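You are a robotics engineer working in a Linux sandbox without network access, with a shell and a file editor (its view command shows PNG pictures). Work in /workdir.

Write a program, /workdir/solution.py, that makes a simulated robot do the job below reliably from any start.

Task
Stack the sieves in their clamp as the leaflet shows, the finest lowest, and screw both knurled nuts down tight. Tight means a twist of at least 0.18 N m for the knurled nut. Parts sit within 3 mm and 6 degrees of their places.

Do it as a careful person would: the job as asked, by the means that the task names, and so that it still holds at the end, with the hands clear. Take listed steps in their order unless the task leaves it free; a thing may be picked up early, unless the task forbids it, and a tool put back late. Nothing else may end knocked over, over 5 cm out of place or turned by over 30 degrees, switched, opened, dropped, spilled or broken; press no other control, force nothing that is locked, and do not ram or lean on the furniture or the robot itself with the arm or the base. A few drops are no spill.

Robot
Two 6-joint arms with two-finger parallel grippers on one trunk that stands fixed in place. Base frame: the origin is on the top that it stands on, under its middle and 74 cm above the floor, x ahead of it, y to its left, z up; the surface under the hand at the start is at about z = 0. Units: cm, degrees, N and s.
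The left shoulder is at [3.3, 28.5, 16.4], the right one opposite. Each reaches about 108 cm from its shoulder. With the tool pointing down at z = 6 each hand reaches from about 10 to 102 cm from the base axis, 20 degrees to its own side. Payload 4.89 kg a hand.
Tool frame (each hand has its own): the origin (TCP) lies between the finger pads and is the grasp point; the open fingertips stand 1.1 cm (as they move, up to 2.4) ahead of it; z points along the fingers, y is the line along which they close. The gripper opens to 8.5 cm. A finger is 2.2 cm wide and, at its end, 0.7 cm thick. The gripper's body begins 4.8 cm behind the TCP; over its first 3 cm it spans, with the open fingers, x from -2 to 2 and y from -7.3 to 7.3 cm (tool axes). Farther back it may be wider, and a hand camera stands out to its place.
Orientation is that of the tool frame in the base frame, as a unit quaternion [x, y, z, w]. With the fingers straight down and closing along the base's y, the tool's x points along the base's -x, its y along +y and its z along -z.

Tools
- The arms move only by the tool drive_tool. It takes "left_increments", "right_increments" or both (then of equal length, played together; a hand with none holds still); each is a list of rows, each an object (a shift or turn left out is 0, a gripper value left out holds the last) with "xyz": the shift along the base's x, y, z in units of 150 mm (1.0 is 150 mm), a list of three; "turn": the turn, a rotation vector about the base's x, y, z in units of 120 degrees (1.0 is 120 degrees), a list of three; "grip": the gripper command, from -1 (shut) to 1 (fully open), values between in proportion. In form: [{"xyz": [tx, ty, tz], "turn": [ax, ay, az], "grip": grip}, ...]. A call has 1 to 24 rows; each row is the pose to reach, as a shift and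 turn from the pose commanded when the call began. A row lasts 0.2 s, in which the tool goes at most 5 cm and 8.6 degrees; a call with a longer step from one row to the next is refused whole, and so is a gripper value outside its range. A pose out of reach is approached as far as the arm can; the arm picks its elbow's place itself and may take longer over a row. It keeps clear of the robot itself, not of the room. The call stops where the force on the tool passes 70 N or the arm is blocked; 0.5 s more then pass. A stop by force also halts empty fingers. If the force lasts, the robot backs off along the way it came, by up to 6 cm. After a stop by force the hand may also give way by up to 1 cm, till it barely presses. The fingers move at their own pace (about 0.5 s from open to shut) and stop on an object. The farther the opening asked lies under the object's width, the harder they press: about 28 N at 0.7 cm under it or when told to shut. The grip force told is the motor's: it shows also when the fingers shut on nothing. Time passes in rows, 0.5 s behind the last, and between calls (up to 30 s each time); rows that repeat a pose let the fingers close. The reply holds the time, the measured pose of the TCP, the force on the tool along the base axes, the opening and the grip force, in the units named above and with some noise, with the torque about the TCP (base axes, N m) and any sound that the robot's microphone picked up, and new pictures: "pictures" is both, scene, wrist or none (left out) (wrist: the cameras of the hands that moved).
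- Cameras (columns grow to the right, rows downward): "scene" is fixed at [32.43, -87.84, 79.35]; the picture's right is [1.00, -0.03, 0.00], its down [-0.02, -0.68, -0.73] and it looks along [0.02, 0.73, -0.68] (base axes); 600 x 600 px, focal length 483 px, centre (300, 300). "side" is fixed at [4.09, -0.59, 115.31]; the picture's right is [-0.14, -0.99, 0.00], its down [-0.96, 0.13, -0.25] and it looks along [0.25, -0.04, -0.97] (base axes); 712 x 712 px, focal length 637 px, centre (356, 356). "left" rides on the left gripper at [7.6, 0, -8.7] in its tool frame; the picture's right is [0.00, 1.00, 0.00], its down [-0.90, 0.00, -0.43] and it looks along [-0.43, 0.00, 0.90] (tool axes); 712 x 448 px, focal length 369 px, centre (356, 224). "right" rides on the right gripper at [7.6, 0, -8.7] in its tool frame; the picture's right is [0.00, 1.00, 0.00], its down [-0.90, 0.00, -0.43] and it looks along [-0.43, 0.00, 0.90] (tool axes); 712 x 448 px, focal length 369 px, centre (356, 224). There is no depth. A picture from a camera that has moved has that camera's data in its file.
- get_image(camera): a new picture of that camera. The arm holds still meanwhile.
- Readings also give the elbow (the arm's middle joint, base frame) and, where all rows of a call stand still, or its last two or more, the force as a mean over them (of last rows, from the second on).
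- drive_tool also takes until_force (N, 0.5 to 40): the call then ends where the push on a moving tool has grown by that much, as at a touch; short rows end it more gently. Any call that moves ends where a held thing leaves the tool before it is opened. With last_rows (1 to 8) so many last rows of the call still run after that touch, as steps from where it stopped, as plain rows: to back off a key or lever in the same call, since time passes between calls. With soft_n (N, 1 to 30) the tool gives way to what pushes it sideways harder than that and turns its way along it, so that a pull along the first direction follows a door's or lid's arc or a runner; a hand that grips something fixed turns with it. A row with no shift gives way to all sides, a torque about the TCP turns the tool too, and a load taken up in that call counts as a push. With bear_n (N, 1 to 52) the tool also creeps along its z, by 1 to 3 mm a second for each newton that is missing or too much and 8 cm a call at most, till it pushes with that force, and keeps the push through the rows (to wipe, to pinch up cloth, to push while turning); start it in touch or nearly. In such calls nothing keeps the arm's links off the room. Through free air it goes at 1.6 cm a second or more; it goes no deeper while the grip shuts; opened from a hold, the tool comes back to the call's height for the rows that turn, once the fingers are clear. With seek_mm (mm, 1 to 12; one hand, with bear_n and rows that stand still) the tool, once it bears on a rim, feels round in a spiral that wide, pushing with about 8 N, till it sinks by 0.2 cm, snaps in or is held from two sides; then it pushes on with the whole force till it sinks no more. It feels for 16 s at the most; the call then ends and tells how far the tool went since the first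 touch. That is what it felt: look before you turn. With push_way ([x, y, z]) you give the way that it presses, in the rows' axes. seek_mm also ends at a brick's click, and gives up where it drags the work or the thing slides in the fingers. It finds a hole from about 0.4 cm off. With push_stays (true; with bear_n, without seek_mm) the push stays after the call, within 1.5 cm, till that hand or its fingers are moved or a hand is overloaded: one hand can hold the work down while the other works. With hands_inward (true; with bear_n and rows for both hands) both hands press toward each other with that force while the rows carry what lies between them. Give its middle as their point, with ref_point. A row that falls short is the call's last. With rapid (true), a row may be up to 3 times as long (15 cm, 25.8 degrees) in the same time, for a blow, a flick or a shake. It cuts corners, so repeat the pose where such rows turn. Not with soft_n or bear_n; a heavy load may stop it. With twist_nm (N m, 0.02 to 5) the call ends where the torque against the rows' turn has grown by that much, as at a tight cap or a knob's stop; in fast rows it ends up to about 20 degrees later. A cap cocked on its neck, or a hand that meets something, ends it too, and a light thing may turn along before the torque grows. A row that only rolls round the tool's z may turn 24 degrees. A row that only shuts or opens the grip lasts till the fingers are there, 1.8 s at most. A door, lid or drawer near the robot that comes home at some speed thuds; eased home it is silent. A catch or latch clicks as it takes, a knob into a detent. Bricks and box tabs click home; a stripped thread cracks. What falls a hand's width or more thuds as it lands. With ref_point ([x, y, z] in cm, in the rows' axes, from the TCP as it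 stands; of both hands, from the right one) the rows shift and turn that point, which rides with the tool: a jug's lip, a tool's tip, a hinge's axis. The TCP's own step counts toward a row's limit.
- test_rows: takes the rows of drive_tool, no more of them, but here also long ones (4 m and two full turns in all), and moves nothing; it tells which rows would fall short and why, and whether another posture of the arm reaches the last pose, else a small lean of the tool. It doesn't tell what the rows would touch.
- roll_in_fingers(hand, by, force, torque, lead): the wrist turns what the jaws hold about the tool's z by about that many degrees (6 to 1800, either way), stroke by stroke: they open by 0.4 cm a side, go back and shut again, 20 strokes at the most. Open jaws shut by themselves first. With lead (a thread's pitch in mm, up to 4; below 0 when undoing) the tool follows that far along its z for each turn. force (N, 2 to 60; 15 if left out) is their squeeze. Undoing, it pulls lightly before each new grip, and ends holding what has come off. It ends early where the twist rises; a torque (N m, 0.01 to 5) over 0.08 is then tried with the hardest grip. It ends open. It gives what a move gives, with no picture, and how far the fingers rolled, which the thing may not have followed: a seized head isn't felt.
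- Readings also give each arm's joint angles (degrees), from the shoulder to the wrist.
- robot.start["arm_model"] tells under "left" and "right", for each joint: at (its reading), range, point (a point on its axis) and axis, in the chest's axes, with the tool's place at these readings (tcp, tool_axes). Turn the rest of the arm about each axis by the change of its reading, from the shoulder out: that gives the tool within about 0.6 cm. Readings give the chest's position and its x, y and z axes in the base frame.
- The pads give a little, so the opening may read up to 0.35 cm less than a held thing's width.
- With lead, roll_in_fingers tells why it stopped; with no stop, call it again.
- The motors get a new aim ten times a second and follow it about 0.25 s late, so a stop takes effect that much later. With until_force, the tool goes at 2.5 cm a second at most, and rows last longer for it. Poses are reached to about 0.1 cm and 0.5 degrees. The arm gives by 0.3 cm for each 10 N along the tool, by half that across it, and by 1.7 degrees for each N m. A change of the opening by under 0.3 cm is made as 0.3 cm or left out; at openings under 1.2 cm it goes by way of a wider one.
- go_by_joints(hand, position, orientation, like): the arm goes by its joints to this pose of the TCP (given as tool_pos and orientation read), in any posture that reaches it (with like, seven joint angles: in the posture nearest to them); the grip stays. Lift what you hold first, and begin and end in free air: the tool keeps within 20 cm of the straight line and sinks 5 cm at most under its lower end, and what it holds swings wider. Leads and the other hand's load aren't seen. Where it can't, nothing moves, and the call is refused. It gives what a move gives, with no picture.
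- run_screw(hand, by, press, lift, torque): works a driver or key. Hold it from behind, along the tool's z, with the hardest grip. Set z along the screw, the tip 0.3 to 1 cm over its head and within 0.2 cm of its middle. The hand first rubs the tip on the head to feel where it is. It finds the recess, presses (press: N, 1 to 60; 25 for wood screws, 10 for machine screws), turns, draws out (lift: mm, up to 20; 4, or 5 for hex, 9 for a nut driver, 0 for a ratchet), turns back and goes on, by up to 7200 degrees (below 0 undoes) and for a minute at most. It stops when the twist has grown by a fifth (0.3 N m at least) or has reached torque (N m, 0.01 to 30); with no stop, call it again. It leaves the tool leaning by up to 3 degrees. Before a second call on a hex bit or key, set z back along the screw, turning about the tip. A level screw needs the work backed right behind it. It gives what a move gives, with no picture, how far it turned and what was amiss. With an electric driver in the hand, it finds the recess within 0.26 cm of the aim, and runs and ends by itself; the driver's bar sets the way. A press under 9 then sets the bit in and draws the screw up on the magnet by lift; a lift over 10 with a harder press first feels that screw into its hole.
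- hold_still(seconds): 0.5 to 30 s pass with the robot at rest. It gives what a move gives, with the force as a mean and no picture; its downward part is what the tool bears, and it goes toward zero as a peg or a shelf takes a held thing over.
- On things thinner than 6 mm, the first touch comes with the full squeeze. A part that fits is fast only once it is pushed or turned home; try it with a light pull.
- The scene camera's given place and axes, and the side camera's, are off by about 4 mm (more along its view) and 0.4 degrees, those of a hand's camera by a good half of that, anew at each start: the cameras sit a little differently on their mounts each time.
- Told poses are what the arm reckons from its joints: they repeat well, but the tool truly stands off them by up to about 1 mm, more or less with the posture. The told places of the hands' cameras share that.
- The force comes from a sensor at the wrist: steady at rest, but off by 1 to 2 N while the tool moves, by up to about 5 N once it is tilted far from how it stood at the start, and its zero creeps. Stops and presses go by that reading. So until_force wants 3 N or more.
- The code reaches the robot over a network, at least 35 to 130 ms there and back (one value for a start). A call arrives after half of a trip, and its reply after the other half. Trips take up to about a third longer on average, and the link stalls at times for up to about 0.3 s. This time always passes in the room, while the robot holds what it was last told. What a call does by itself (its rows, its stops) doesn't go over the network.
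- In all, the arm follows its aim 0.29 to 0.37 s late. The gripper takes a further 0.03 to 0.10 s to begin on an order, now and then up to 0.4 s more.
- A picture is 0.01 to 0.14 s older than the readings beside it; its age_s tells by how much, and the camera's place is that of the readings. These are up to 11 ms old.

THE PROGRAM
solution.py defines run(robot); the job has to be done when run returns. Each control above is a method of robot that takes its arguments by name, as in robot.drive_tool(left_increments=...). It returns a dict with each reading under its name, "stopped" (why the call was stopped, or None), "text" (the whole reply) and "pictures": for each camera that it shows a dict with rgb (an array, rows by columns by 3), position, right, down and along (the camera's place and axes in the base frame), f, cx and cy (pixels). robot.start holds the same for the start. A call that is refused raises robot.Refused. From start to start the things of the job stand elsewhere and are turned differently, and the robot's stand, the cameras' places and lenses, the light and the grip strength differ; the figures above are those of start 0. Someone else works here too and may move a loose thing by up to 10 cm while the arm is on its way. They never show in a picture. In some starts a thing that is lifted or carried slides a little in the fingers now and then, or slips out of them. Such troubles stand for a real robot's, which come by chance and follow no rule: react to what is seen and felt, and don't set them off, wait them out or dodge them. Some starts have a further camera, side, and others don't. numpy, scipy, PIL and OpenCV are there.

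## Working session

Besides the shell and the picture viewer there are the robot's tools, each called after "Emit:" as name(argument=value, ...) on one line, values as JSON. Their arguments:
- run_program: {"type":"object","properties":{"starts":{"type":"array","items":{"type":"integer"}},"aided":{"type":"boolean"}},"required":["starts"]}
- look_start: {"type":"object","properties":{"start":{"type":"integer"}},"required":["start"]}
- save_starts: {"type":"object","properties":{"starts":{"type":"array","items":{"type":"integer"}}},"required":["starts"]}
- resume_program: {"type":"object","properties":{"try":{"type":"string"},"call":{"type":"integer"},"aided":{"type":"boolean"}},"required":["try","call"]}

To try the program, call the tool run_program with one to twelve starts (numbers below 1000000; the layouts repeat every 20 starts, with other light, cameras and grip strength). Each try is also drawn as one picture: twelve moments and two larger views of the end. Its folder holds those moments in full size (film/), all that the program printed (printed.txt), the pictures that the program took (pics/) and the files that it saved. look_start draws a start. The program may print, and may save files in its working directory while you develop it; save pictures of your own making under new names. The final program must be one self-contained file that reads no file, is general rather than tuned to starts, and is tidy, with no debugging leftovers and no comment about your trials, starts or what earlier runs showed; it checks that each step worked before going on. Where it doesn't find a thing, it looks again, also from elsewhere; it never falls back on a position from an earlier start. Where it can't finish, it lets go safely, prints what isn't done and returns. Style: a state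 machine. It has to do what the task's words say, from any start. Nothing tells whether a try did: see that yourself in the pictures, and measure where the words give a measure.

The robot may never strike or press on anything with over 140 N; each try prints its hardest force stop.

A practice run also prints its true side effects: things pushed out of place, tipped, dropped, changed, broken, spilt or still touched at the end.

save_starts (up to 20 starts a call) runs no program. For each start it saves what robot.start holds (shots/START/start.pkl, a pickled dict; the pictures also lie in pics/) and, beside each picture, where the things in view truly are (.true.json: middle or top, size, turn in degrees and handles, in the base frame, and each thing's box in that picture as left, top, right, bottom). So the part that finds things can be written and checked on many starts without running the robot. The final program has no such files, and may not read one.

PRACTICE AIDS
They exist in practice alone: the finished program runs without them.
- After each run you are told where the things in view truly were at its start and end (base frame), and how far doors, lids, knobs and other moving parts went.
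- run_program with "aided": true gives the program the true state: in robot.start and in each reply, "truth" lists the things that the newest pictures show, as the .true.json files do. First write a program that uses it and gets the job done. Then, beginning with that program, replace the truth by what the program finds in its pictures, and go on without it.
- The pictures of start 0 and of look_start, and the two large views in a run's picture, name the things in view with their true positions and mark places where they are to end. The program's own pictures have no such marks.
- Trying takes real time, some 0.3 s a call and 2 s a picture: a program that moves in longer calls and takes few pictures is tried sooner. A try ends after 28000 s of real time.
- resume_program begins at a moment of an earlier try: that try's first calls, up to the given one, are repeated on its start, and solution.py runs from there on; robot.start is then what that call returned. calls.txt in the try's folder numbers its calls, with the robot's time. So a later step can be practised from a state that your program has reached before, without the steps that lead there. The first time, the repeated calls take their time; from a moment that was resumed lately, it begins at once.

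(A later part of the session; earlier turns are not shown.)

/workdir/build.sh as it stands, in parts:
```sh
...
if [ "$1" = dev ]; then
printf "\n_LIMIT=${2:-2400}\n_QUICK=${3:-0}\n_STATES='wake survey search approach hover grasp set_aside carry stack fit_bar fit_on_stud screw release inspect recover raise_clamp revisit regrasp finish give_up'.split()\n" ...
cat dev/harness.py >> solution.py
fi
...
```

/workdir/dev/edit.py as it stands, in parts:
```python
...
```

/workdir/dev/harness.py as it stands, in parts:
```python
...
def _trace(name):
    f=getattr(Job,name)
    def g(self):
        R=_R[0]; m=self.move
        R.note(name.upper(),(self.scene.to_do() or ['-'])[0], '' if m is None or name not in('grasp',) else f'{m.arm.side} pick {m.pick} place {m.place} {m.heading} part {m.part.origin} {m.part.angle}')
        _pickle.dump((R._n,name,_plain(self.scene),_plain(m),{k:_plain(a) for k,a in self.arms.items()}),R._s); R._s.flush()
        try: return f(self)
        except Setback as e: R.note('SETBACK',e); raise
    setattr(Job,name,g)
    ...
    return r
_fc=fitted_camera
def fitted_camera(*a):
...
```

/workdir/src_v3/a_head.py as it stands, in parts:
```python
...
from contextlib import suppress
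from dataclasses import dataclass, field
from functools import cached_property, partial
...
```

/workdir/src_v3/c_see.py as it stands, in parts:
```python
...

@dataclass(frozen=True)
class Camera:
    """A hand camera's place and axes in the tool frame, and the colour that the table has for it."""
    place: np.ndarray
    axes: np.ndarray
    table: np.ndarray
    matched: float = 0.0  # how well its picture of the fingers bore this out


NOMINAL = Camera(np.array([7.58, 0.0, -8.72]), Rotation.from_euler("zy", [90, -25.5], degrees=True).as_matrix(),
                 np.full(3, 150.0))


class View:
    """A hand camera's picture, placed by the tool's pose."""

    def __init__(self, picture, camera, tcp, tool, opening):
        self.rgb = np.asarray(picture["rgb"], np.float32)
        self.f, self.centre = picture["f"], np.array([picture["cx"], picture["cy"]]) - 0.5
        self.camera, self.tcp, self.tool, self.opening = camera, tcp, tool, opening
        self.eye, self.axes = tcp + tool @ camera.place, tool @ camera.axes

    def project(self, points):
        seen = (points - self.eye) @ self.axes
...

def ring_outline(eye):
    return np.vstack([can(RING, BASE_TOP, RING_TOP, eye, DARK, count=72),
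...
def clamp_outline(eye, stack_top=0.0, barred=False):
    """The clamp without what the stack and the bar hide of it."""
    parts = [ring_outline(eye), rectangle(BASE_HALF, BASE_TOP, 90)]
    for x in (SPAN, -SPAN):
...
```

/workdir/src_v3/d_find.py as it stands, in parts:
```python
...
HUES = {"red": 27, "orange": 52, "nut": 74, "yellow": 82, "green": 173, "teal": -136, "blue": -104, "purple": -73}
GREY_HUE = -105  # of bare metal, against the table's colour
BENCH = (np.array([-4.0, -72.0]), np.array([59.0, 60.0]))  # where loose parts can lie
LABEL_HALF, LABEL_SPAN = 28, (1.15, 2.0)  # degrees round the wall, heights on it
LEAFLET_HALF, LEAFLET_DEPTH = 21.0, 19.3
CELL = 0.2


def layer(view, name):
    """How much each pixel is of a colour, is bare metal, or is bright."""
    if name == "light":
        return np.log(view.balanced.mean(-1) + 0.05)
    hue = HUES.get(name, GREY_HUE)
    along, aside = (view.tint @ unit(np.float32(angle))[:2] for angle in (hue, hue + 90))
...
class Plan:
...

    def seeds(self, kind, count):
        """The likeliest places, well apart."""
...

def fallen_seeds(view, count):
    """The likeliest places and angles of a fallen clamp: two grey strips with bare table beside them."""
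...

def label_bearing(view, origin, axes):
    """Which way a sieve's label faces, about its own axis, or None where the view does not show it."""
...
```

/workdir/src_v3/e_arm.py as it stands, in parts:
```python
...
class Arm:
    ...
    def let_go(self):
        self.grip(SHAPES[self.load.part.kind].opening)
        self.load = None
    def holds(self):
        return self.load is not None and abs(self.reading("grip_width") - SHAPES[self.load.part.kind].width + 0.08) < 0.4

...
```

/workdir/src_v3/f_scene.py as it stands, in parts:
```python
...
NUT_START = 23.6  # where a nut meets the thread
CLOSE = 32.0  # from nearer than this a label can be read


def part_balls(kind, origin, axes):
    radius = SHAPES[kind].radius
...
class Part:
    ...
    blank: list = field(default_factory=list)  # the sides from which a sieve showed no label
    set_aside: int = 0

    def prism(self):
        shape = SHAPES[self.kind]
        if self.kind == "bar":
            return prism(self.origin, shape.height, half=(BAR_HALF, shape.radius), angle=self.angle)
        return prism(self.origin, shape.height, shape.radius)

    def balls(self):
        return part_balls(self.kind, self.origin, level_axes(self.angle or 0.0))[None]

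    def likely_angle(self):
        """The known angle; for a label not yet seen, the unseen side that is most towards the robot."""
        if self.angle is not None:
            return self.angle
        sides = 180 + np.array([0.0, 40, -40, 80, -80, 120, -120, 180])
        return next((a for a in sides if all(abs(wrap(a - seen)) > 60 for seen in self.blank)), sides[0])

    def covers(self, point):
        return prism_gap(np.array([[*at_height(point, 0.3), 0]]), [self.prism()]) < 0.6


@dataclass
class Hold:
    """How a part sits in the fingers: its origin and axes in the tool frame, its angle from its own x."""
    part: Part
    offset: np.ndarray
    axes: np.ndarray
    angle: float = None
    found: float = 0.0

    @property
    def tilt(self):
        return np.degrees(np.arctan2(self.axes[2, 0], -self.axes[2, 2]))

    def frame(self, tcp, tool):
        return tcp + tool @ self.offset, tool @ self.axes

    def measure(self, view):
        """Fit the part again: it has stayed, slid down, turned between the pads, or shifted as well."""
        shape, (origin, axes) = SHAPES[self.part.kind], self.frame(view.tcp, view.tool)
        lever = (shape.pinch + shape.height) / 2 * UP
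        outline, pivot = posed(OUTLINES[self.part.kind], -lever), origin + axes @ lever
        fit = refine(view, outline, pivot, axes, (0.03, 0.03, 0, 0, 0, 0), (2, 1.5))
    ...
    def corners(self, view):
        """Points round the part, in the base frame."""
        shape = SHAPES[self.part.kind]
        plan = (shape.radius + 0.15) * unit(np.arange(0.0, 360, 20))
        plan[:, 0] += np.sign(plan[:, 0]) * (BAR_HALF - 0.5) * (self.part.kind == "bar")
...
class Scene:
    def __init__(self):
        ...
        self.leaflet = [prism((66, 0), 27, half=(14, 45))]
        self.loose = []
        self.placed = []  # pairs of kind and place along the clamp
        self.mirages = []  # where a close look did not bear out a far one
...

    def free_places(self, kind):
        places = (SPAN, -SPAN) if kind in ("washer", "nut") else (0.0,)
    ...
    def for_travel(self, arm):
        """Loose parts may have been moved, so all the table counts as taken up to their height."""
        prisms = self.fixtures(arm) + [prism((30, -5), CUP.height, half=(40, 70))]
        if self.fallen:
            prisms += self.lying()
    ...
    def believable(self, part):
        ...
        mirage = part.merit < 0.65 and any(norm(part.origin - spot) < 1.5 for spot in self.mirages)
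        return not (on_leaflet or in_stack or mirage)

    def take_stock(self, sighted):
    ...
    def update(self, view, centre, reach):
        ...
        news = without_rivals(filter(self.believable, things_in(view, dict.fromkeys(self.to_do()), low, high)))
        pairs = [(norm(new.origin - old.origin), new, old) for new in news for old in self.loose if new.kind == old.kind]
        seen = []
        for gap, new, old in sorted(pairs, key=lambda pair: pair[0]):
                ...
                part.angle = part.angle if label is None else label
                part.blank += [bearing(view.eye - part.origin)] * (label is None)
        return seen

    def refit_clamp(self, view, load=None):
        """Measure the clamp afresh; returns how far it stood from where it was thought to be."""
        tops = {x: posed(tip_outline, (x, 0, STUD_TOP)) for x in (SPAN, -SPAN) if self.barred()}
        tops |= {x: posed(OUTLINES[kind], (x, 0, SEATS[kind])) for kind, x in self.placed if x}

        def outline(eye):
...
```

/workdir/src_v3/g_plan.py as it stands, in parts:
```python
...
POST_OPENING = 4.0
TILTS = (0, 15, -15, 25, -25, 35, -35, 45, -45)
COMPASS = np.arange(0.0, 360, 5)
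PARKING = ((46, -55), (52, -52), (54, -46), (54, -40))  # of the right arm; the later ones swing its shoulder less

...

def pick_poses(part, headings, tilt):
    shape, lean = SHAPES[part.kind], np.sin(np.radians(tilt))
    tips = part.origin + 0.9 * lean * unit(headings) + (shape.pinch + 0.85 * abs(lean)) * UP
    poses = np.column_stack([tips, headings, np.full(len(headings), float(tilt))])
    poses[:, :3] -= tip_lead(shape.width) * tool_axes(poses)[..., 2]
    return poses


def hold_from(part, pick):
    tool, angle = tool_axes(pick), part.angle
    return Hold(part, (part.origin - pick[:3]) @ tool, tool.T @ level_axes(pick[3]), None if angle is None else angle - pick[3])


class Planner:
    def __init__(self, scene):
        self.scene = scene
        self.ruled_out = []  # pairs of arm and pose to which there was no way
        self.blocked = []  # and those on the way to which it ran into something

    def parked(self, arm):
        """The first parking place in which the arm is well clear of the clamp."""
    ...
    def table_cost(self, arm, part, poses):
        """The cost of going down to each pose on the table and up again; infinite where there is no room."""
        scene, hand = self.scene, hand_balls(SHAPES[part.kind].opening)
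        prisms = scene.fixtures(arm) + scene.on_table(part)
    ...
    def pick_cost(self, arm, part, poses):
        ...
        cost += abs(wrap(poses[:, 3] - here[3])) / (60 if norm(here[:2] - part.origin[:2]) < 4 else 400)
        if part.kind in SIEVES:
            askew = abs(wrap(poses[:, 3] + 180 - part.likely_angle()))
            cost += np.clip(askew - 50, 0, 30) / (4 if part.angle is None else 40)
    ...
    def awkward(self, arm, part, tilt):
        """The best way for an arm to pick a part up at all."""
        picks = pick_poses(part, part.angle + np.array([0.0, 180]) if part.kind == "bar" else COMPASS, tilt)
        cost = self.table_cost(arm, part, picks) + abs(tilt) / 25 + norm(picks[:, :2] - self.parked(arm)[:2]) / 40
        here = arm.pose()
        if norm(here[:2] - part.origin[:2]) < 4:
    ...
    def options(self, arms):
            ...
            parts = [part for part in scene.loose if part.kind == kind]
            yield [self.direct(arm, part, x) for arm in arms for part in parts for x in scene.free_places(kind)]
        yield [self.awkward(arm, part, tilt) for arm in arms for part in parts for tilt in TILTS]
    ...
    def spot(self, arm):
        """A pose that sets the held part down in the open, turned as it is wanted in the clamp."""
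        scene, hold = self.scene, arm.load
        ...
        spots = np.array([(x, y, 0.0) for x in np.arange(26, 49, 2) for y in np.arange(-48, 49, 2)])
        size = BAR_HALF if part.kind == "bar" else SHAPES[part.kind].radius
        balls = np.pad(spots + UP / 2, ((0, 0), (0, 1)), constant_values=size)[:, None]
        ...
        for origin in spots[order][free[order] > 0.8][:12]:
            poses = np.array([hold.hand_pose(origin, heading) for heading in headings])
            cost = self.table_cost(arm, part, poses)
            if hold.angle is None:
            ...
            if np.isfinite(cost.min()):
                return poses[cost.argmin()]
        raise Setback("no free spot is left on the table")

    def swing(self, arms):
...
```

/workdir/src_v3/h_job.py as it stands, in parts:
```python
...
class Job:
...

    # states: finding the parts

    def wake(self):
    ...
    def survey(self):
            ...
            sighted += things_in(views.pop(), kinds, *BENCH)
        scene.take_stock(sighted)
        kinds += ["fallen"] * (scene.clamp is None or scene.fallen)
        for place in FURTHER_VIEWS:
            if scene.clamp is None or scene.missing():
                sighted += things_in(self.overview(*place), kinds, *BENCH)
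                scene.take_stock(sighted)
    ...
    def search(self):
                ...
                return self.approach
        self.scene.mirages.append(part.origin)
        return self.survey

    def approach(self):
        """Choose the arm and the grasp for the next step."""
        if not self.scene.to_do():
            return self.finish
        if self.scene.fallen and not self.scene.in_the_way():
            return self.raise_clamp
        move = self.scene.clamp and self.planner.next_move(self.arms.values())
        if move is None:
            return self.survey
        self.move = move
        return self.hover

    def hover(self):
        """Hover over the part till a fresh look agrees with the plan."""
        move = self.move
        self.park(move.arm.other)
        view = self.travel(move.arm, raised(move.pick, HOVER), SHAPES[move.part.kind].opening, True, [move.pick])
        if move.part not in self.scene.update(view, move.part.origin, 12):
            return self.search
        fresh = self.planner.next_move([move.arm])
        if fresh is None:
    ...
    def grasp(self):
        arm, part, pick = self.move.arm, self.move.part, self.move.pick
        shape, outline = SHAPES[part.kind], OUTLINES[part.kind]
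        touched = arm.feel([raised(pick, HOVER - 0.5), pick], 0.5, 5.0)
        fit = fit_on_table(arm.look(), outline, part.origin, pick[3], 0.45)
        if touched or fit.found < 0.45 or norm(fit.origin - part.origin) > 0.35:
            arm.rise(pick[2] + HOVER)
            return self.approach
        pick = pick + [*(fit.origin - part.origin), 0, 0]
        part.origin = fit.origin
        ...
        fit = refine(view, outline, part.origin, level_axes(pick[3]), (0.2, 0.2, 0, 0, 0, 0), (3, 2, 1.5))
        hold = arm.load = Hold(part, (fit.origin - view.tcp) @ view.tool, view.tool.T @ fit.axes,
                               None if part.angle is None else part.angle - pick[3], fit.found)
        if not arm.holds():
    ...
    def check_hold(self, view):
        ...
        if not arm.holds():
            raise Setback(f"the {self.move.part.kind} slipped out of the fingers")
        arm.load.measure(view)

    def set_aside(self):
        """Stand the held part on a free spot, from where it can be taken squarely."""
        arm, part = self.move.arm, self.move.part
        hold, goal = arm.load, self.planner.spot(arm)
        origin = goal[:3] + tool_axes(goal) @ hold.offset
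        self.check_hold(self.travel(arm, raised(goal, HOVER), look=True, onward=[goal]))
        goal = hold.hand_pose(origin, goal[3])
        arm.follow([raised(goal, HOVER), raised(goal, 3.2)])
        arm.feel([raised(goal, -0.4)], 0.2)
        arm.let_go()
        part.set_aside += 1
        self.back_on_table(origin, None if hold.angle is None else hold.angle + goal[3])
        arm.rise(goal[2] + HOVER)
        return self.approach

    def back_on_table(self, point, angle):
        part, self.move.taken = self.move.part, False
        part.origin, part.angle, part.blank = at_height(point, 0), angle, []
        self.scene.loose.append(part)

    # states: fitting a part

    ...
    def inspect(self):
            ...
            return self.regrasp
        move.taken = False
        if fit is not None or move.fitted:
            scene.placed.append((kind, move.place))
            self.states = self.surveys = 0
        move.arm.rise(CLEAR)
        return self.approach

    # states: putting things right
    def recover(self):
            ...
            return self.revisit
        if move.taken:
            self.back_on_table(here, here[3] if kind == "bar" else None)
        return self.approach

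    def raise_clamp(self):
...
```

```bash
cd /workdir/dev; cat > /tmp/ed1.py <<'EOF'
exec(open('edit.py').read())
# ---- shapes
between(A,"@dataclass(frozen=True)\nclass Shape","BASE_HALF, BASE_TOP",'''@dataclass(frozen=True)
class Shape:
    radius: float  # what it takes up on the table
    height: float
    width: float  # between the pads
    waist: float  # height over its underside of the middle of what the pads bear on
    pinch: float  # and of the fingertips
    opening: float  # of the fingers as they come and go
    walls: tuple = ()  # of a round part: cylinders as radius, from and to; a hollow runs downward


BORE, SPIGOT, LID_TOP, KNOB = 2.5, 0.65, 1.07, 1.18
BAR_HALF, HOLE, COLLAR = 8.5, 0.45, 0.6
CUP = Shape(2.79, 2.6, 5.6, 1.8, 1.0, 7.0, ((2.45, 0, SPIGOT), (2.79, SPIGOT, 2.6), (BORE, 2.6, 0.71)))
SHAPES = {
    **{name: CUP for name in ("pan",) + SIEVES},
    "lid": Shape(2.73, 2.4, 2.4, 1.85, 1.3, 4.2, ((2.45, 0, SPIGOT), (2.79, SPIGOT, LID_TOP), (KNOB, LID_TOP, 2.4))),
    "bar": Shape(1.3, 1.4, 2.6, 0.85, 0.3, 4.4),
    "washer": Shape(1.09, 1.0, 2.2, 0.62, 0.25, 3.8, ((1.09, 0, 1.0), (HOLE, 1.0, 0))),
    "nut": Shape(1.45, 1.6, 2.9, 0.98, 0.35, 4.5, ((0.9, 0, COLLAR), (1.45, COLLAR, 1.6), (HOLE, 1.6, 0))),
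}
LID_BY_RIM = replace(SHAPES["lid"], width=CUP.width, waist=0.86, opening=CUP.opening)
''')
sub(A,"from dataclasses import dataclass, field","from dataclasses import dataclass, field, replace")

# ---- outlines
sub(C,'''def ring_outline(eye):''','''def tumbled_outline(walls, eye):
    """A round part from any side: the edges of its walls, less those that it hides itself."""
    rows = np.vstack([arc(radius, z, count=int(6 + 14 * radius)) for radius, *ends in walls for z in ends]
                     + [flanks(radius, low, high, eye, int(2 + 3 * (high - low))) for radius, low, high in walls if low < high])
    rays = eye - rows[:, :3]
    sight = rows[:, None, :3] + np.arange(0.1, 6, 0.14)[:, None] * (rays / norm(rays)[:, None])[:, None]
    r, z = norm(sight[..., :2]), sight[..., 2]
    solid = sum((r < radius - 0.02 * np.sign(b - a)) * (np.sign(z - a) - np.sign(z - b)) for radius, a, b in walls)
    return rows[(solid <= 0).all(1)]


def depth_below(shape, up):
    """How far a part with its axis this way reaches under its origin."""
    return max((radius * norm(up[:2]) - z * up[2] for radius, *ends in shape.walls for z in ends), default=0.0)


def resting(shape, spot, up):
    """The origin of a part that rests on a spot with its axis this way."""
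    return at_height(spot - up * shape.height / 2, spot[2] + depth_below(shape, up))


def ring_outline(eye):''')

# ---- finding
sub(D,'''GREY_HUE = -105  # of bare metal, against the table's colour
''','''GREY_HUE = -105  # of bare metal, against the table's colour
STUFF = {**{kind: kind for kind in HUES}, "pan": "grey", "lid": "grey", "washer": "dark"}
POSTURES = [(leaned(level_axes(angle), 0, lean), floor)  # in which a fallen part may lie, on the table or on the clamp's base
            for lean, count in ((0, 1), (25, 6), (55, 8), (90, 10), (125, 6), (155, 5), (180, 1))
            for angle in np.arange(count) * 360 / count for floor in ((0, BASE_TOP) if lean in (0, 25, 180) else (0,))]
''')
sub(D,'''    """How much each pixel is of a colour, is bare metal, or is bright."""
    if name == "light":
        return np.log(view.balanced.mean(-1) + 0.05)
''','''    """How much each pixel is of a colour, is bare metal, is dark metal, or is bright."""
    if name == "light":
        return np.log(view.balanced.mean(-1) + 0.05)
    if name == "dark":
        return np.clip((-0.45 - layer(view, "light")) / 0.3, 0, 1) * layer(view, "grey")
''')
between(D,"    def seeds(self, kind, count):","def fallen_seeds",'''    def peaks(self, score, least, apart, count):
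        peaks = []
        while len(peaks) < count and score.max() > least:
            row, column = np.unravel_index(score.argmax(), score.shape)
            peaks.append((self.places[row, column], min(score.max(), 1.0)))
            cv2.circle(score, (int(column), int(row)), int(apart / CELL), 0, -1)
        return peaks

    def seeds(self, kind, count):
        """The likeliest places, well apart, each with its likeness."""
        return self.peaks(self.likeness(kind), 0.42, 4.5 if kind in STACK else 2.3, count)

    def heaps(self, kind, count):
        """The places with a patch of this kind's colour and about its size, whatever its shape."""
        radius, z = SHAPES[kind].radius, SHAPES[kind].height / 2
        score = self.mean(STUFF[kind], z, 0, 1.05 * radius) - self.mean(STUFF[kind], z, 1.25 * radius, 1.55 * radius)
        return [place for place, _ in self.peaks(np.nan_to_num(score) * self.inside, 0.2, 2 * radius, count)]


''')
sub(D,'''def label_bearing(view''','''def overlap(view, kind, fit, stuff):
    """How well a round part's silhouette and the patch of its colour cover each other."""
    shape, circle = SHAPES[kind], unit(np.arange(0.0, 360, 15))

    def hull(radius, *heights):
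        return fit.origin + np.vstack([radius * circle + z * UP for z in heights]) @ fit.axes.T

    body = view.open_to_view - view.hiding(*(hull(*wall) for wall in shape.walls))
    if kind in SIEVES and dot(view.eye - fit.origin, fit.axes[:, 2]) > shape.height:
        body *= np.maximum(*(view.hiding(hull(BORE, z)) for z in shape.walls[-1][1:]))
    middle = fit.origin + fit.axes[:, 2] * shape.height / 2
    around = view.open_to_view - view.hiding(middle + 1.5 * shape.radius * np.vstack([circle, UP]))
    return (body * stuff).sum() / (np.maximum(body, stuff * around).sum() + 1)


def posture(views, kind, spot):
    """How a round part lies near a spot: the fit on which two close views agree best, or None."""
    shape, agreed = SHAPES[kind], []
    outline, loose = partial(tumbled_outline, shape.walls), (0.15 * shape.radius,) * 3 + (10, 10, 0)
    stuff = {view: layer(view, STUFF[kind]).astype(np.float32) for view in views}

    def rated(view, fit, before=0.0):
        return before + (fit.found + overlap(view, kind, fit, stuff[view])) * min(fit.in_view + 0.3, 1) / 4, fit

    for view, other in itertools.permutations(views, 2):
        guesses, size = [], shape.radius * view.f / norm(view.eye - spot)
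        for heap, (axes, floor) in itertools.product(Plan(view, spot[:2] - 2.5, spot[:2] + 2.5).heaps(kind, 1), POSTURES):
            up = axes[:, 2]
            middle = view.on_level(view.project(heap + shape.height / 2 * UP), floor + depth_below(shape, up) + up[2] * shape.height / 2)
            start = best_shift(view, outline, resting(shape, at_height(middle, floor), up), axes, shape.radius * grid(0.28, 0.07))
            fit = refine(view, outline, *start, loose, size * np.array([0.14, 0.1, 0.07, 0.05]))
            guesses.append(rated(view, refine(view, outline, fit.origin, fit.axes, loose, (3, 2, 1.5))))
        for merit, fit in sorted(guesses, key=lambda guess: -guess[0])[:12]:
            agreed.append(rated(other, refine(other, outline, fit.origin, fit.axes, (0.05, 0.05, 0.05, 1, 1, 0), (3, 2, 1.5)), merit))
    merit, fit = max(agreed, key=lambda pair: pair[0], default=(0, None))
    return fit if merit > 0.58 else None


def label_bearing(view''')

# ---- arm
sub(E,"self.grip(SHAPES[self.load.part.kind].opening)","self.grip(self.load.part.shape.opening)")
sub(E,"SHAPES[self.load.part.kind].width + 0.08","self.load.part.shape.width + 0.08")

# ---- scene
sub(F,'''    set_aside: int = 0

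    def prism(self):
        shape = SHAPES[self.kind]
        if self.kind == "bar":
            return prism(self.origin, shape.height, half=(BAR_HALF, shape.radius), angle=self.angle)
        return prism(self.origin, shape.height, shape.radius)

    def balls(self):
        return part_balls(self.kind, self.origin, level_axes(self.angle or 0.0))[None]
''','''    set_aside: int = 0
    tumbled: bool = False  # it does not stand upright on the table
    up: np.ndarray = field(default_factory=UP.copy)  # its axis

    @property
    def shape(self):
        return LID_BY_RIM if self.kind == "lid" and self.tumbled else SHAPES[self.kind]

    def lay(self, fit):
        """Take on the posture of a fit; what is nearly level counts as level, and a washer has no wrong side."""
        shape, up = SHAPES[self.kind], fit.axes[:, 2]
        foot = at_height(fit.origin + up * shape.height / 2, fit.origin[2] - depth_below(shape, up))
        up = up * np.sign(up[2]) if self.kind == "washer" else up
        self.up = UP * np.sign(up[2]) if norm(up[:2]) < 0.14 else up
        foot[2] *= foot[2] > 0.5
        self.origin, self.tumbled = resting(shape, foot, self.up), self.up[2] < 1 or foot[2] > 0
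        self.angle, self.blank = None, []

    def pitch(self, heading):
        """How far it leans towards a heading."""
        return np.degrees(np.arctan2(dot(self.up, unit(heading)), self.up[2]))

    def outline(self, heading):
        """Its outline in the level frame of a heading."""
        if not self.tumbled:
            return OUTLINES[self.kind]
        lean = bearing(self.up)
        return posed(partial(tumbled_outline, self.shape.walls), np.zeros(3), leaned(level_axes(lean - heading), 0, self.pitch(lean)))

    def headings(self):
        """Those with which the fingers close squarely on it."""
        if self.kind != "bar" and abs(self.up[2]) == 1:
            return COMPASS
        return (self.angle if self.kind == "bar" else bearing(self.up)) + np.array([0.0, 180])

    def prism(self):
        shape = self.shape
        if self.kind == "bar":
            return prism(self.origin, shape.height, half=(BAR_HALF, shape.radius), angle=self.angle)
        radius = np.hypot(shape.radius, norm(self.up[:2]) * shape.height / 2)
        return prism(self.origin + self.up * shape.height / 2, self.origin[2] + depth_below(shape, -self.up), radius)

    def balls(self):
        angle = bearing(self.up) if self.angle is None else self.angle
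        return part_balls(self.kind, self.origin, leaned(level_axes(angle), 0, self.pitch(angle)))[None]
''')
sub(F,'''        shape, (origin, axes) = SHAPES[self.part.kind], self.frame(view.tcp, view.tool)
        lever = (shape.pinch + shape.height) / 2 * UP
''','''        origin, axes = self.frame(view.tcp, view.tool)
        lever = self.part.shape.waist * UP
''')
sub(F,'''    def balls(self):
        return part_balls(self.part.kind, self.offset, self.axes)
''','''    def table_pose(self, spot, heading):
        """The pose that has the part on the table, as nearly level as the hand can lean."""
        hand = pose(spot, heading, np.clip(self.tilt, min(TILTS), max(TILTS)))
        hand[:3] = resting(self.part.shape, spot, tool_axes(hand) @ self.axes[:, 2]) - tool_axes(hand) @ self.offset
        return hand

    def balls(self):
        return part_balls(self.part.kind, self.offset, self.axes)
''')
sub(F,'''        shape = SHAPES[self.part.kind]
        plan = (shape.radius + 0.15)''','''        shape = self.part.shape
        plan = (shape.radius + 0.15)''')
sub(F,'''CLOSE = 32.0  # from nearer than this a label can be read
''','''CLOSE = 32.0  # from nearer than this a label can be read
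TILTS = (0, 15, -15, 25, -25, 35, -35, 45, -45, -55, -65)  # of a hand at the table; its camera limits the forward ones
COMPASS = np.arange(0.0, 360, 5)
''')
sub(G,'''TILTS = (0, 15, -15, 25, -25, 35, -35, 45, -45)
COMPASS = np.arange(0.0, 360, 5)
''','')
sub(F,'''        prisms = self.fixtures(arm) + [prism((30, -5), CUP.height, half=(40, 70))]
''','''        prisms = self.fixtures(arm) + [prism((30, -5), CUP.height, half=(40, 70))] + [part.prism() for part in self.tumbled()]
''')
sub(F,'''    def free_places(self, kind):''','''    def tumbled(self):
        return [part for part in self.loose if part.tumbled]

    def free_places(self, kind):''')
sub(F,'''        return not (on_leaflet or in_stack or mirage)
''','''        return not (on_leaflet or in_stack or mirage or any(other.covers(part.origin) for other in self.tumbled()))
''')
sub(F,'''        self.loose = []
        for part in without''','''        self.loose = self.tumbled()
        for part in without''')
sub(F,'''for old in self.loose if new.kind == old.kind]
        seen = []''','''for old in self.loose if new.kind == old.kind and not old.tumbled]
        seen = []''')
sub(F,'''                part.blank += [bearing(view.eye - part.origin)] * (label is None)
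        return seen
''','''                part.blank += [bearing(view.eye - part.origin)] * (label is None)
        return seen + [part for part in self.tumbled() if fit_on_table(view, part.outline(0.0), part.origin, 0.0, 0.3).found > 0.45]

    def strays(self, view, kind):
        """Patches of a kind's colour that nothing known accounts for."""
        heaps = [Part(kind, place, merit=1.0) for place in Plan(view, *BENCH).heaps(kind, 10)]
        return [heap.origin for heap in heaps if self.believable(heap) and not any(part.covers(heap.origin) for part in self.loose)]
''')

# ---- planner
between(G,"def pick_poses(part","class Planner",'''def pick_poses(part, headings, tilt):
    """The hand's poses for a grasp; the pads take a tumbled part by its middle, as far as what it lies on lets them."""
    shape, lean = part.shape, np.sin(np.radians(tilt))
    tips = part.origin + 0.9 * lean * unit(headings) + (shape.pinch + 0.85 * abs(lean)) * UP
    poses = np.column_stack([tips, headings, np.full(len(headings), float(tilt))])
    along = tool_axes(poses)[..., 2]
    if part.tumbled:
        poses[:, :3] = part.origin + shape.waist * part.up + 0.7 * along
        poses[:, 2] = np.maximum(poses[:, 2], part.origin[2] - depth_below(shape, part.up) + 0.3 + 1.1 * abs(lean))
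    poses[:, :3] -= tip_lead(shape.width) * along
    return poses


def hold_from(part, pick):
    tool, heading = tool_axes(pick), pick[3]
    return Hold(part, (part.origin - pick[:3]) @ tool, tool.T @ leaned(level_axes(heading), 0, part.pitch(heading)),
                None if part.angle is None else part.angle - heading)


''')
sub(G,"scene, hand = self.scene, hand_balls(SHAPES[part.kind].opening)","scene, hand = self.scene, hand_balls(part.shape.opening)")
sub(G,'''        """The best way for an arm to pick a part up at all."""
        picks = pick_poses(part, part.angle + np.array([0.0, 180]) if part.kind == "bar" else COMPASS, tilt)
        cost = self.table_cost(arm, part, picks) + abs(tilt) / 25 + norm(picks[:, :2] - self.parked(arm)[:2]) / 40
''','''        """The best way for an arm to pick a part up at all, so that it can be set down about level."""
        picks = pick_poses(part, part.headings(), tilt)
        level = wrap(tilt + part.pitch(picks[:, 3]))
        cost = self.table_cost(arm, part, picks) + abs(tilt) / 25 + norm(picks[:, :2] - self.parked(arm)[:2]) / 40
        cost += abs(level - np.clip(level, -55, 35)) / 8
''')
sub(G,"for part in parts for x in scene.free_places(kind)]","for part in parts if not part.tumbled for x in scene.free_places(kind)]")
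sub(G,'''"""A pose that sets the held part down in the open, turned as it is wanted in the clamp."""''','''"""A spot in the open for the held part, and a heading that turns it as it is wanted in the clamp."""''')
sub(G,"size = BAR_HALF if part.kind == \"bar\" else SHAPES[part.kind].radius","size = BAR_HALF if part.kind == \"bar\" else part.shape.radius")
sub(G,"poses = np.array([hold.hand_pose(origin, heading) for heading in headings])\n            cost = self.table_cost","poses = np.array([hold.table_pose(origin, heading) for heading in headings])\n            cost = self.table_cost")
sub(G,"                return poses[cost.argmin()]\n        raise Setback(\"no free spot is left on the table\")\n",'''                return origin, headings[cost.argmin()]
        raise Setback("no free spot is left on the table")

    def lookouts(self, arms, spot):
        """Arms and their poses from which a spot shows close by and past the clamp, the handiest first."""
        scene, lookouts = self.scene, []
        for arm, tilt in itertools.product(arms, (0, 25, -25)):
            poses = np.array([backed(pose(spot, heading, tilt), 11) for heading in COMPASS[::4]])
            sight = np.linspace(spot, eyes(poses), 12, axis=1)[:, 3:]
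            free = prism_gap(np.pad(sight, ((0, 0), (0, 0), (0, 1)), constant_values=1.5), scene.standing()) > 0
            free &= self.room(arm, poses, hand_balls(OPEN), scene.for_travel(arm), 1.0) > 0
            cost = self.roll_cost(arm, poses) + abs(tilt) / 25 + norm(spot[:2] - self.parked(arm)[:2]) / 10
            lookouts += [(c, arm, p) for c, p in zip(cost[free], poses[free])]
        return [(arm, p) for _, arm, p in sorted(lookouts, key=lambda lookout: lookout[0])]
''')
sub(G,'''class Planner:''','''def eyes(poses):
    return poses[..., :3] + tool_axes(poses) @ NOMINAL.place


class Planner:''')

# ---- job
sub(H,'''    # states: finding the parts
''','''    def close_views(self, spot):
        """Two views of a spot from well apart, or as many as can be had."""
        views = []
        for arm, lookout in self.planner.lookouts(self.arms.values(), spot):
            if len(views) < 2 and all(norm(view.eye - eyes(lookout)) > 9 for view in views):
                self.park(arm.other)
                if self.free_way(arm, lookout, OPEN):
                    views.append(self.travel(arm, lookout, OPEN, look=True))
        return views

    # states: finding the parts
''')
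sub(H,'''                scene.take_stock(sighted)
        return self.approach
''','''                scene.take_stock(sighted)
        if scene.clamp and not scene.fallen and scene.to_do()[0] not in [part.kind for part in scene.loose]:
            return partial(self.seek, Part(scene.to_do()[0], scene.clamp.origin))
        return self.approach
''')
sub(H,'''        self.scene.mirages.append(part.origin)
        return self.survey
''','''        self.scene.mirages.append(part.origin)
        return self.survey

    def seek(self, part):
        """Find a round part that may have fallen, whichever way up it lies."""
        scene, tried = self.scene, []
        scene.loose = [other for other in scene.loose if other is not part]
        places = sorted(OVERVIEW + FURTHER_VIEWS, key=lambda place: norm(part.origin[:2] - place[1:]))
        for place in places if part.shape.walls else ():
            for spot in scene.strays(self.overview(*place), part.kind)[:2]:
                if all(norm(spot - other) > 2 for other in tried):
                    tried.append(spot)
                    fit = posture(self.close_views(spot), part.kind, spot)
                    if fit is not None:
                        part.lay(fit)
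                        scene.loose.append(part)
                        return self.approach
        return self.approach
''')
sub(H,'''raised(move.pick, HOVER), SHAPES[move.part.kind].opening, True, [move.pick])
        if move.part not in self.scene.update(view, move.part.origin, 12):
            return self.search
''','''raised(move.pick, HOVER), move.part.shape.opening, True, [move.pick])
        if move.part not in self.scene.update(view, move.part.origin, 12):
            return partial(self.seek, move.part) if move.part.tumbled else self.search
''')
sub(H,"shape, outline = SHAPES[part.kind], OUTLINES[part.kind]\n","shape, outline = part.shape, part.outline(pick[3])\n")
sub(H,'''            arm.rise(pick[2] + HOVER)
            return self.approach
        pick = pick''','''            arm.rise(pick[2] + HOVER)
            return partial(self.seek, part) if part.tumbled else self.approach
        pick = pick''')
sub(H,'''        hold = arm.load = Hold(part, (fit.origin - view.tcp) @ view.tool, view.tool.T @ fit.axes,
''','''        hold = arm.load = Hold(part, (fit.origin - view.tcp) @ view.tool, view.tool.T @ leaned(fit.axes, 0, part.pitch(pick[3])),
''')
sub(H,"        if part.kind in SIEVES:\n            label = label_bearing(view, fit","        if part.kind in SIEVES and not part.tumbled:\n            label = label_bearing(view, fit")
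sub(H,'''slipped out of the fingers")
        arm.load.measure(view)
''','''slipped out of the fingers")
        if not arm.load.part.tumbled:
            arm.load.measure(view)
''')
between(H,"    def set_aside(self):","    # states: fitting a part",'''    def set_aside(self):
        """Stand the held part on a free spot, from where it can be taken squarely."""
        arm, part = self.move.arm, self.move.part
        hold, (spot, heading) = arm.load, self.planner.spot(arm)
        goal = hold.table_pose(spot, heading)
        self.check_hold(self.travel(arm, raised(goal, HOVER), look=True, onward=[goal]))
        goal = hold.table_pose(spot, heading)
        arm.follow([raised(goal, HOVER), raised(goal, 3.2)])
        arm.feel([raised(goal, -0.4)], 0.2)
        arm.let_go()
        self.move.taken = False
        part.origin, part.angle, part.blank = spot, None if hold.angle is None else hold.angle + heading, []
        part.set_aside += 1
        self.scene.loose.append(part)
        arm.rise(goal[2] + HOVER)
        return partial(self.seek, part) if part.tumbled else self.approach

''')
sub(H,'''        move.taken = False
        if fit is not None or move.fitted:
            scene.placed.append((kind, move.place))
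            self.states = self.surveys = 0
        move.arm.rise(CLEAR)
        return self.approach
''','''        move.taken, placed = False, fit is not None or move.fitted
        if placed:
            scene.placed.append((kind, move.place))
            self.states = self.surveys = 0
        move.arm.rise(CLEAR)
        return self.approach if placed else partial(self.seek, move.part)
''')
sub(H,'''        if move.taken:
            self.back_on_table(here, here[3] if kind == "bar" else None)
        return self.approach
''','''        if move.taken:
            move.taken, move.part.origin = False, here[:3]
            return partial(self.seek, move.part)
        return self.approach
''')
sub(H,"view = arm.grip(SHAPES[part.kind].width - 1.0, look=True)","view = arm.grip(part.shape.width - 1.0, look=True)")
sub('harness.py',"    def g(self):\n","    def g(self,*a):\n")
sub('harness.py',"try: return f(self)\n","try: return f(self,*a)\n")
sub('harness.py',"_fc=fitted_camera","""_spy(Part,'lay',lambda s,r,f:f'{s.kind} {_f(f)} -> {s.origin} up {s.up} tumbled {s.tumbled}')
_spy(Scene,'strays',lambda s,r,*a:f'{[x[:2] for x in r]}')
_fc=fitted_camera""")
sub('../build.sh',"survey search","survey search seek")
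EOF
python /tmp/ed1.py; cd ..; ./build.sh; python dev/names.py
```

```text
undefined {}
unused []
attrs ['Refused', 'T', 'all', 'append', 'argmax', 'argmin', 'as_matrix', 'as_rotvec', 'astype', 'clear', 'copy', 'count', 'fromkeys', 'get', 'join', 'max', 'min', 'pop', 'reduce', 'remove', 'reshape', 'solve', 'start', 'sum', 'tolist', 'values']
longest line 144 lines 2008
```

```bash
cd /workdir; cat > dev/x4.py <<'EOF'

_normal=Job.run
def _key(n):
    for k in SHAPES:
        if k in n.split() and n!='sieve clamp': return k
def _true(self,part):
    c=[t for t in self.link.readings.get('truth',[]) if _key(t['name'])==part.kind]
    mid=part.origin+part.up*part.shape.height/2
    c=sorted(c,key=lambda t:norm(np.array(t['centre'][:2])-mid[:2]))
    return (c[0]['tilt'],np.array(c[0]['centre'])-mid,c[0]['foot_top_z'][0]) if c else None
def _x4(self):
    R=_R[0]; sc=self.scene; pl=self.planner
    cl=[t for t in self.link.readings['truth'] if t['name']=='sieve clamp']
    if cl and cl[0]['tilt']>50: return
    rng=np.random.default_rng(int(abs(self.link.readings['left_tool_pos'][0])*100))
    self.wake(); self.survey()
    want=['pan','lid','nut','washer','nut']+list(rng.choice(SIEVES,2,replace=False)); rng.shuffle(want); done=[]; out=[]
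    for kind in want:
      part=next((p for p in sc.loose if p.kind==kind and p not in done),None)
      if part is None: continue
      done.append(part); self.surveys=0
      try:
        mode=rng.choice(['flip','flip','side','toss'])
        t0={'flip':45,'side':-45,'toss':rng.choice([-45,0,45])}[mode]
        m=min([pl.awkward(a,part,t0) for a in self.arms.values()],key=lambda m:m.cost)
        if not np.isfinite(m.cost):
            mode,t0='toss',0; m=min([pl.awkward(a,part,t0) for a in self.arms.values()],key=lambda m:m.cost)
            if not np.isfinite(m.cost): continue
        self.move=m; arm=m.arm; self.park(arm.other)
        if part not in sc.update(self.travel(arm,raised(m.pick,HOVER),part.shape.opening,True,[m.pick]),part.origin,8): continue
        m=self.move=pl.awkward(arm,part,t0)
        if not np.isfinite(m.cost): continue
        self.travel(arm,raised(m.pick,HOVER),part.shape.opening,False,[m.pick])
        if self.grasp()==self.approach: continue
        spot,_=pl.spot(arm)
        for _ in range(60):
            t1={'flip':-95,'side':45,'toss':-80 if t0>=0 else 45}[mode]
            z={'flip':8.3,'side':7.7 if kind in STACK else 6.0,'toss':rng.uniform(10,16)}[mode]
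            tgt=pose(at_height(spot+rng.uniform(-2,2,3),z),rng.uniform(-180,180),t1)
            if self.free_way(arm,tgt): break
        self.travel(arm,tgt)
        if mode=='side': arm.feel([raised(tgt,-4.5)],0.3)
        arm.let_go(); m.taken=False; part.origin=arm.pose()[:3]
        self.link.call('hold_still',seconds=2); arm.rise(14)
        R.note('DROP',kind,mode)
        pl.options=lambda arms:iter([[pl.awkward(a,part,t) for a in arms for t in TILTS if part in sc.loose]])
        state=partial(self.seek,part); story=[]
        for n in range(40):
            sk=isinstance(state,partial)
            try: state=state()
            except Setback as e: story.append('setback:'+str(e)[:30]); state=self.recover; continue
            if sk:
                if part not in sc.loose: story.append('LOST'); break
                t=_true(self,part); story.append('%.0f/%s'%(np.degrees(np.arccos(part.up[2])),'?' if t is None else '%d e%.1f'%(t[0],norm(t[1]))))
                if not part.tumbled: story.append('ok'); break
            if state==self.survey: story.append('NO MOVE'); break
        R.note('STORY',kind,mode,story); print(kind,mode,' '.join(story))
      except Setback as e:
        R.note('skip',e)
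        for a in self.arms.values():
            if a.load: a.let_go()
        try: self.wake()
        except Setback: return
Job.run=_x4
EOF
./build.sh dev 2400 0 && cat dev/x4.py >> solution.py; python -c "import ast;ast.parse(open('solution.py').read())"
```

```text
(no output)
```

Emit:
run_program(starts=[0,2,3,5], aided=true)

```text
start 0: the program ran to its end; ended at 274 s after 151 calls; force stops 0; side effects: none; picture: runs/024_start0/film.png
truly, at the start (base frame, cm): sieve clamp middle [27.6, -8.9, 11.9], turned -93.0 degrees; collecting pan middle [17.1, 2.0, 1.3], turned -95.0 degrees; purple sieve middle [33.7, -36.5, 1.3], turned -120.0 degrees; blue sieve middle [24.0, 28.6, 1.3], turned -85.0 degrees; teal sieve middle [18.3, -46.0, 1.3], turned -78.0 degrees; green sieve middle [24.6, 17.1, 1.3], turned -99.0 degrees; yellow sieve middle [18.8, -24.6, 1.3], turned -112.0 degrees; orange sieve middle [37.8, 15.5, 1.3], turned -101.0 degrees; red sieve middle [18.0, -33.9, 1.3], turned -55.0 degrees; sieve lid middle [16.0, 12.1, 1.2], turned -116.0 degrees; clamp bar middle [43.8, -0.3, 0.7], turned -116.0 degrees; thick washer middle [23.3, 7.5, 0.5], turned -118.0 degrees; thick washer middle [44.1, -22.0, 0.5], turned -81.0 degrees; knurled nut middle [38.4, -20.8, 0.8], turned 178.0 degrees; knurled nut middle [44.5, -32.1, 0.8], turned 159.0 degrees; leaflet middle [64.8, -13.4, 13.3], turned -91.0 degrees
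truly, at the end (base frame, cm): sieve clamp middle [27.6, -8.9, 11.9], turned -93.0 degrees; collecting pan middle [41.1, 28.6, 2.8], turned -41.0 degrees; purple sieve middle [33.7, -36.5, 1.3], turned -120.0 degrees; blue sieve middle [24.0, 28.6, 1.3], turned -85.0 degrees; teal sieve middle [18.3, -46.0, 1.3], turned -78.0 degrees; green sieve middle [24.6, 17.1, 1.3], turned -99.0 degrees; yellow sieve middle [18.8, -24.6, 1.3], turned -112.0 degrees; orange sieve middle [37.8, 15.5, 1.3], turned -101.0 degrees; red sieve middle [18.0, -33.9, 1.3], turned -55.0 degrees; sieve lid middle [16.0, 12.1, 1.2], turned -116.0 degrees; clamp bar middle [43.8, -0.3, 0.7], turned -116.0 degrees; thick washer middle [23.3, 7.5, 0.5], turned -118.0 degrees; thick washer middle [44.1, -22.0, 0.5], turned -81.0 degrees; knurled nut middle [38.4, -20.8, 0.8], turned 178.0 degrees; knurled nut middle [44.5, -32.1, 0.8], turned 159.0 degrees
pan side LOST
209 MB real 253 s, sim 274 s, 151 calls

start 2: the program ran to its end; ended at 785 s after 391 calls; force stops 0; side effects: none; picture: runs/024_start2/film.png
truly, at the start (base frame, cm): sieve clamp middle [24.6, -9.7, 11.9], turned -115.0 degrees; collecting pan middle [18.1, 6.9, 1.3], turned -89.0 degrees; purple sieve middle [44.3, -26.2, 1.3], turned -140.0 degrees; blue sieve middle [42.4, 17.6, 1.3], turned -99.0 degrees; teal sieve middle [37.8, -41.1, 1.3], turned -88.0 degrees; green sieve middle [19.4, 15.8, 1.3], turned -72.0 degrees; yellow sieve middle [18.3, -26.0, 1.3], turned -94.0 degrees; orange sieve middle [30.9, 14.8, 1.3], turned -99.0 degrees; red sieve middle [25.5, -35.8, 1.3], turned -64.0 degrees; sieve lid middle [20.1, 27.9, 1.2], turned -87.0 degrees; clamp bar middle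 [43.3, -3.3, 0.7], turned -125.0 degrees; thick washer middle [28.3, 5.3, 0.5], turned -82.0 degrees; thick washer middle [28.8, -27.4, 0.5], turned -101.0 degrees; knurled nut middle [42.7, -18.7, 0.8], turned 141.0 degrees; knurled nut middle [46.1, -36.8, 0.8], turned -168.0 degrees; leaflet middle [62.8, -16.3, 13.3], turned -87.0 degrees
truly, at the end (base frame, cm): sieve clamp middle [24.6, -9.7, 11.9], turned -115.0 degrees; collecting pan middle [37.5, 13.5, 1.3], turned 105.0 degrees; purple sieve middle [44.3, -27.4, 1.3], turned -158.0 degrees; blue sieve middle [42.9, 17.6, 1.3], turned -99.0 degrees; teal sieve middle [37.8, -41.1, 1.3], turned -88.0 degrees; green sieve middle [19.4, 15.8, 1.3], turned -72.0 degrees; yellow sieve middle [18.3, -26.0, 1.3], turned -94.0 degrees; orange sieve middle [30.9, 14.8, 1.3], turned -99.0 degrees; red sieve middle [36.0, -22.0, 1.3], turned -68.0 degrees; sieve lid middle [31.8, 36.4, 1.2], turned -70.0 degrees; clamp bar middle [43.3, -3.3, 0.7], turned -125.0 degrees; thick washer middle [28.2, 5.4, 0.5], turned -93.0 degrees; thick washer middle [28.8, -27.4, 0.5], turned -101.0 degrees; knurled nut middle [40.5, 3.9, 0.8], turned 68.0 degrees; knurled nut middle [47.6, -24.7, 0.8], turned -47.0 degrees
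pan toss 0/0 e0.0 ok
red toss 32/34 e0.2 0/0 e0.2 ok
lid toss 180/180 e0.1 180/180 e0.1 180/180 e0.1 180/180 e0.0 180/180 e0.1 180/180 e0.1 180/180 e0.1 180/180 e0.0 180/180 e0.1 180/180 e0.0
nut toss 180/180 e0.1 89/90 e0.1 0/0 e0.1 ok
207 MB real 1056 s, sim 784 s, 391 calls

start 3: the program ran to its end; ended at 484 s after 235 calls; force stops 0; side effects: none; picture: runs/024_start3/film.png
truly, at the start (base frame, cm): sieve clamp middle [26.5, -14.5, 11.9], turned -126.0 degrees; collecting pan middle [21.4, 1.1, 1.3], turned -78.0 degrees; purple sieve middle [39.3, -39.7, 1.3], turned -96.0 degrees; blue sieve middle [36.1, 22.0, 1.3], turned -103.0 degrees; teal sieve middle [35.2, -52.8, 1.3], turned -68.0 degrees; green sieve middle [22.1, 13.5, 1.3], turned -102.0 degrees; yellow sieve middle [24.2, -30.7, 1.3], turned -68.0 degrees; orange sieve middle [35.1, 8.9, 1.3], turned -92.0 degrees; red sieve middle [29.7, -41.3, 1.3], turned -99.0 degrees; sieve lid middle [13.3, 19.6, 1.2], turned -129.0 degrees; clamp bar middle [43.2, 3.6, 0.7], turned -96.0 degrees; thick washer middle [29.0, -0.9, 0.5], turned -77.0 degrees; thick washer middle [35.3, -30.2, 0.5], turned -65.0 degrees; knurled nut middle [42.0, -29.2, 0.8], turned 177.0 degrees; knurled nut middle [52.3, -33.1, 0.8], turned -164.0 degrees; leaflet middle [61.9, -5.5, 13.3], turned -90.0 degrees
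truly, at the end (base frame, cm): sieve clamp middle [26.5, -14.5, 11.9], turned -126.0 degrees; collecting pan middle [21.4, 1.1, 1.3], turned -78.0 degrees; purple sieve middle [39.3, -39.7, 1.3], turned -96.0 degrees; blue sieve middle [35.2, 21.5, 1.3], turned -99.0 degrees; teal sieve middle [38.0, -22.0, 1.3], turned -56.0 degrees; green sieve middle [22.1, 13.5, 1.3], turned -102.0 degrees; yellow sieve middle [24.2, -30.7, 1.3], turned -68.0 degrees; orange sieve middle [35.1, 8.9, 1.3], turned -92.0 degrees; red sieve middle [42.8, 26.9, 1.3], turned 6.0 degrees; sieve lid middle [26.4, 25.7, 1.2], turned -179.0 degrees; clamp bar middle [43.2, 3.6, 0.7], turned -96.0 degrees; thick washer middle [29.0, -0.9, 0.5], turned -77.0 degrees; thick washer middle [42.0, 18.0, 0.5], turned -1.0 degrees; knurled nut middle [42.0, -29.2, 0.8], turned -177.0 degrees; knurled nut middle [52.1, -33.0, 0.8], turned -175.0 degrees; leaflet middle [61.9, -5.5, 13.3], turned -90.0 degrees
washer side 89/90 e0.1 0/0 e0.1 ok
lid toss 0/0 e0.1 ok
teal toss 35/35 e0.1 0/0 e0.0 ok
red side 89/90 e0.1 setback:the left arm was stopped in ro 0/0 e0.0 ok
209 MB real 808 s, sim 483 s, 235 calls

start 5: the program ran to its end; ended at 344 s after 170 calls; force stops 0; side effects: sieve nut0 on the floor; picture: runs/024_start5/film.png
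truly, at the start (base frame, cm): sieve clamp middle [28.4, -1.4, 11.9], turned -94.0 degrees; collecting pan middle [14.7, 15.3, 1.3], turned -110.0 degrees; purple sieve middle [33.3, -29.9, 1.3], turned -89.0 degrees; blue sieve middle [34.8, 35.0, 1.3], turned -113.0 degrees; teal sieve middle [24.4, -35.1, 1.3], turned -69.0 degrees; green sieve middle [24.7, 29.0, 1.3], turned -80.0 degrees; yellow sieve middle [15.3, -16.4, 1.3], turned -76.0 degrees; orange sieve middle [33.2, 25.7, 1.3], turned -70.0 degrees; red sieve middle [16.0, -24.4, 1.3], turned -87.0 degrees; sieve lid middle [14.7, 24.3, 1.2], turned -79.0 degrees; clamp bar middle [39.6, 12.3, 0.7], turned -90.0 degrees; thick washer middle [26.0, 17.3, 0.5], turned -102.0 degrees; thick washer middle [30.7, -18.8, 0.5], turned -55.0 degrees; knurled nut middle [37.8, -9.2, 0.8], turned -179.0 degrees; knurled nut middle [49.7, -17.2, 0.8], turned 179.0 degrees; leaflet middle [58.9, 9.9, 13.3], turned -80.0 degrees
truly, at the end (base frame, cm): sieve clamp middle [28.4, -1.4, 11.9], turned -94.0 degrees; collecting pan middle [31.1, 15.7, 1.3], turned -31.0 degrees; purple sieve middle [37.2, -21.8, 2.7], turned 2.0 degrees; blue sieve middle [34.8, 35.0, 1.3], turned -113.0 degrees; teal sieve middle [24.4, -35.1, 1.3], turned -69.0 degrees; green sieve middle [24.7, 29.0, 1.3], turned -80.0 degrees; yellow sieve middle [15.3, -16.4, 1.3], turned -76.0 degrees; orange sieve middle [33.2, 25.7, 1.3], turned -70.0 degrees; red sieve middle [17.5, -24.7, 1.3], turned -89.0 degrees; sieve lid middle [14.7, 24.3, 1.2], turned -79.0 degrees; clamp bar middle [39.6, 12.3, 0.7], turned -90.0 degrees; thick washer middle [26.0, 17.3, 0.5], turned -102.0 degrees; thick washer middle [30.7, -18.8, 0.5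], turned -53.0 degrees; knurled nut middle [59.5, -349.9, -72.5], turned 105.0 degrees; knurled nut middle [49.7, -17.2, 0.8], turned 179.0 degrees; leaflet middle [58.9, 9.9, 13.3], turned -80.0 degrees
purple side LOST
nut toss LOST
pan toss 0/0 e0.1 ok
207 MB real 704 s, sim 343 s, 170 calls
```

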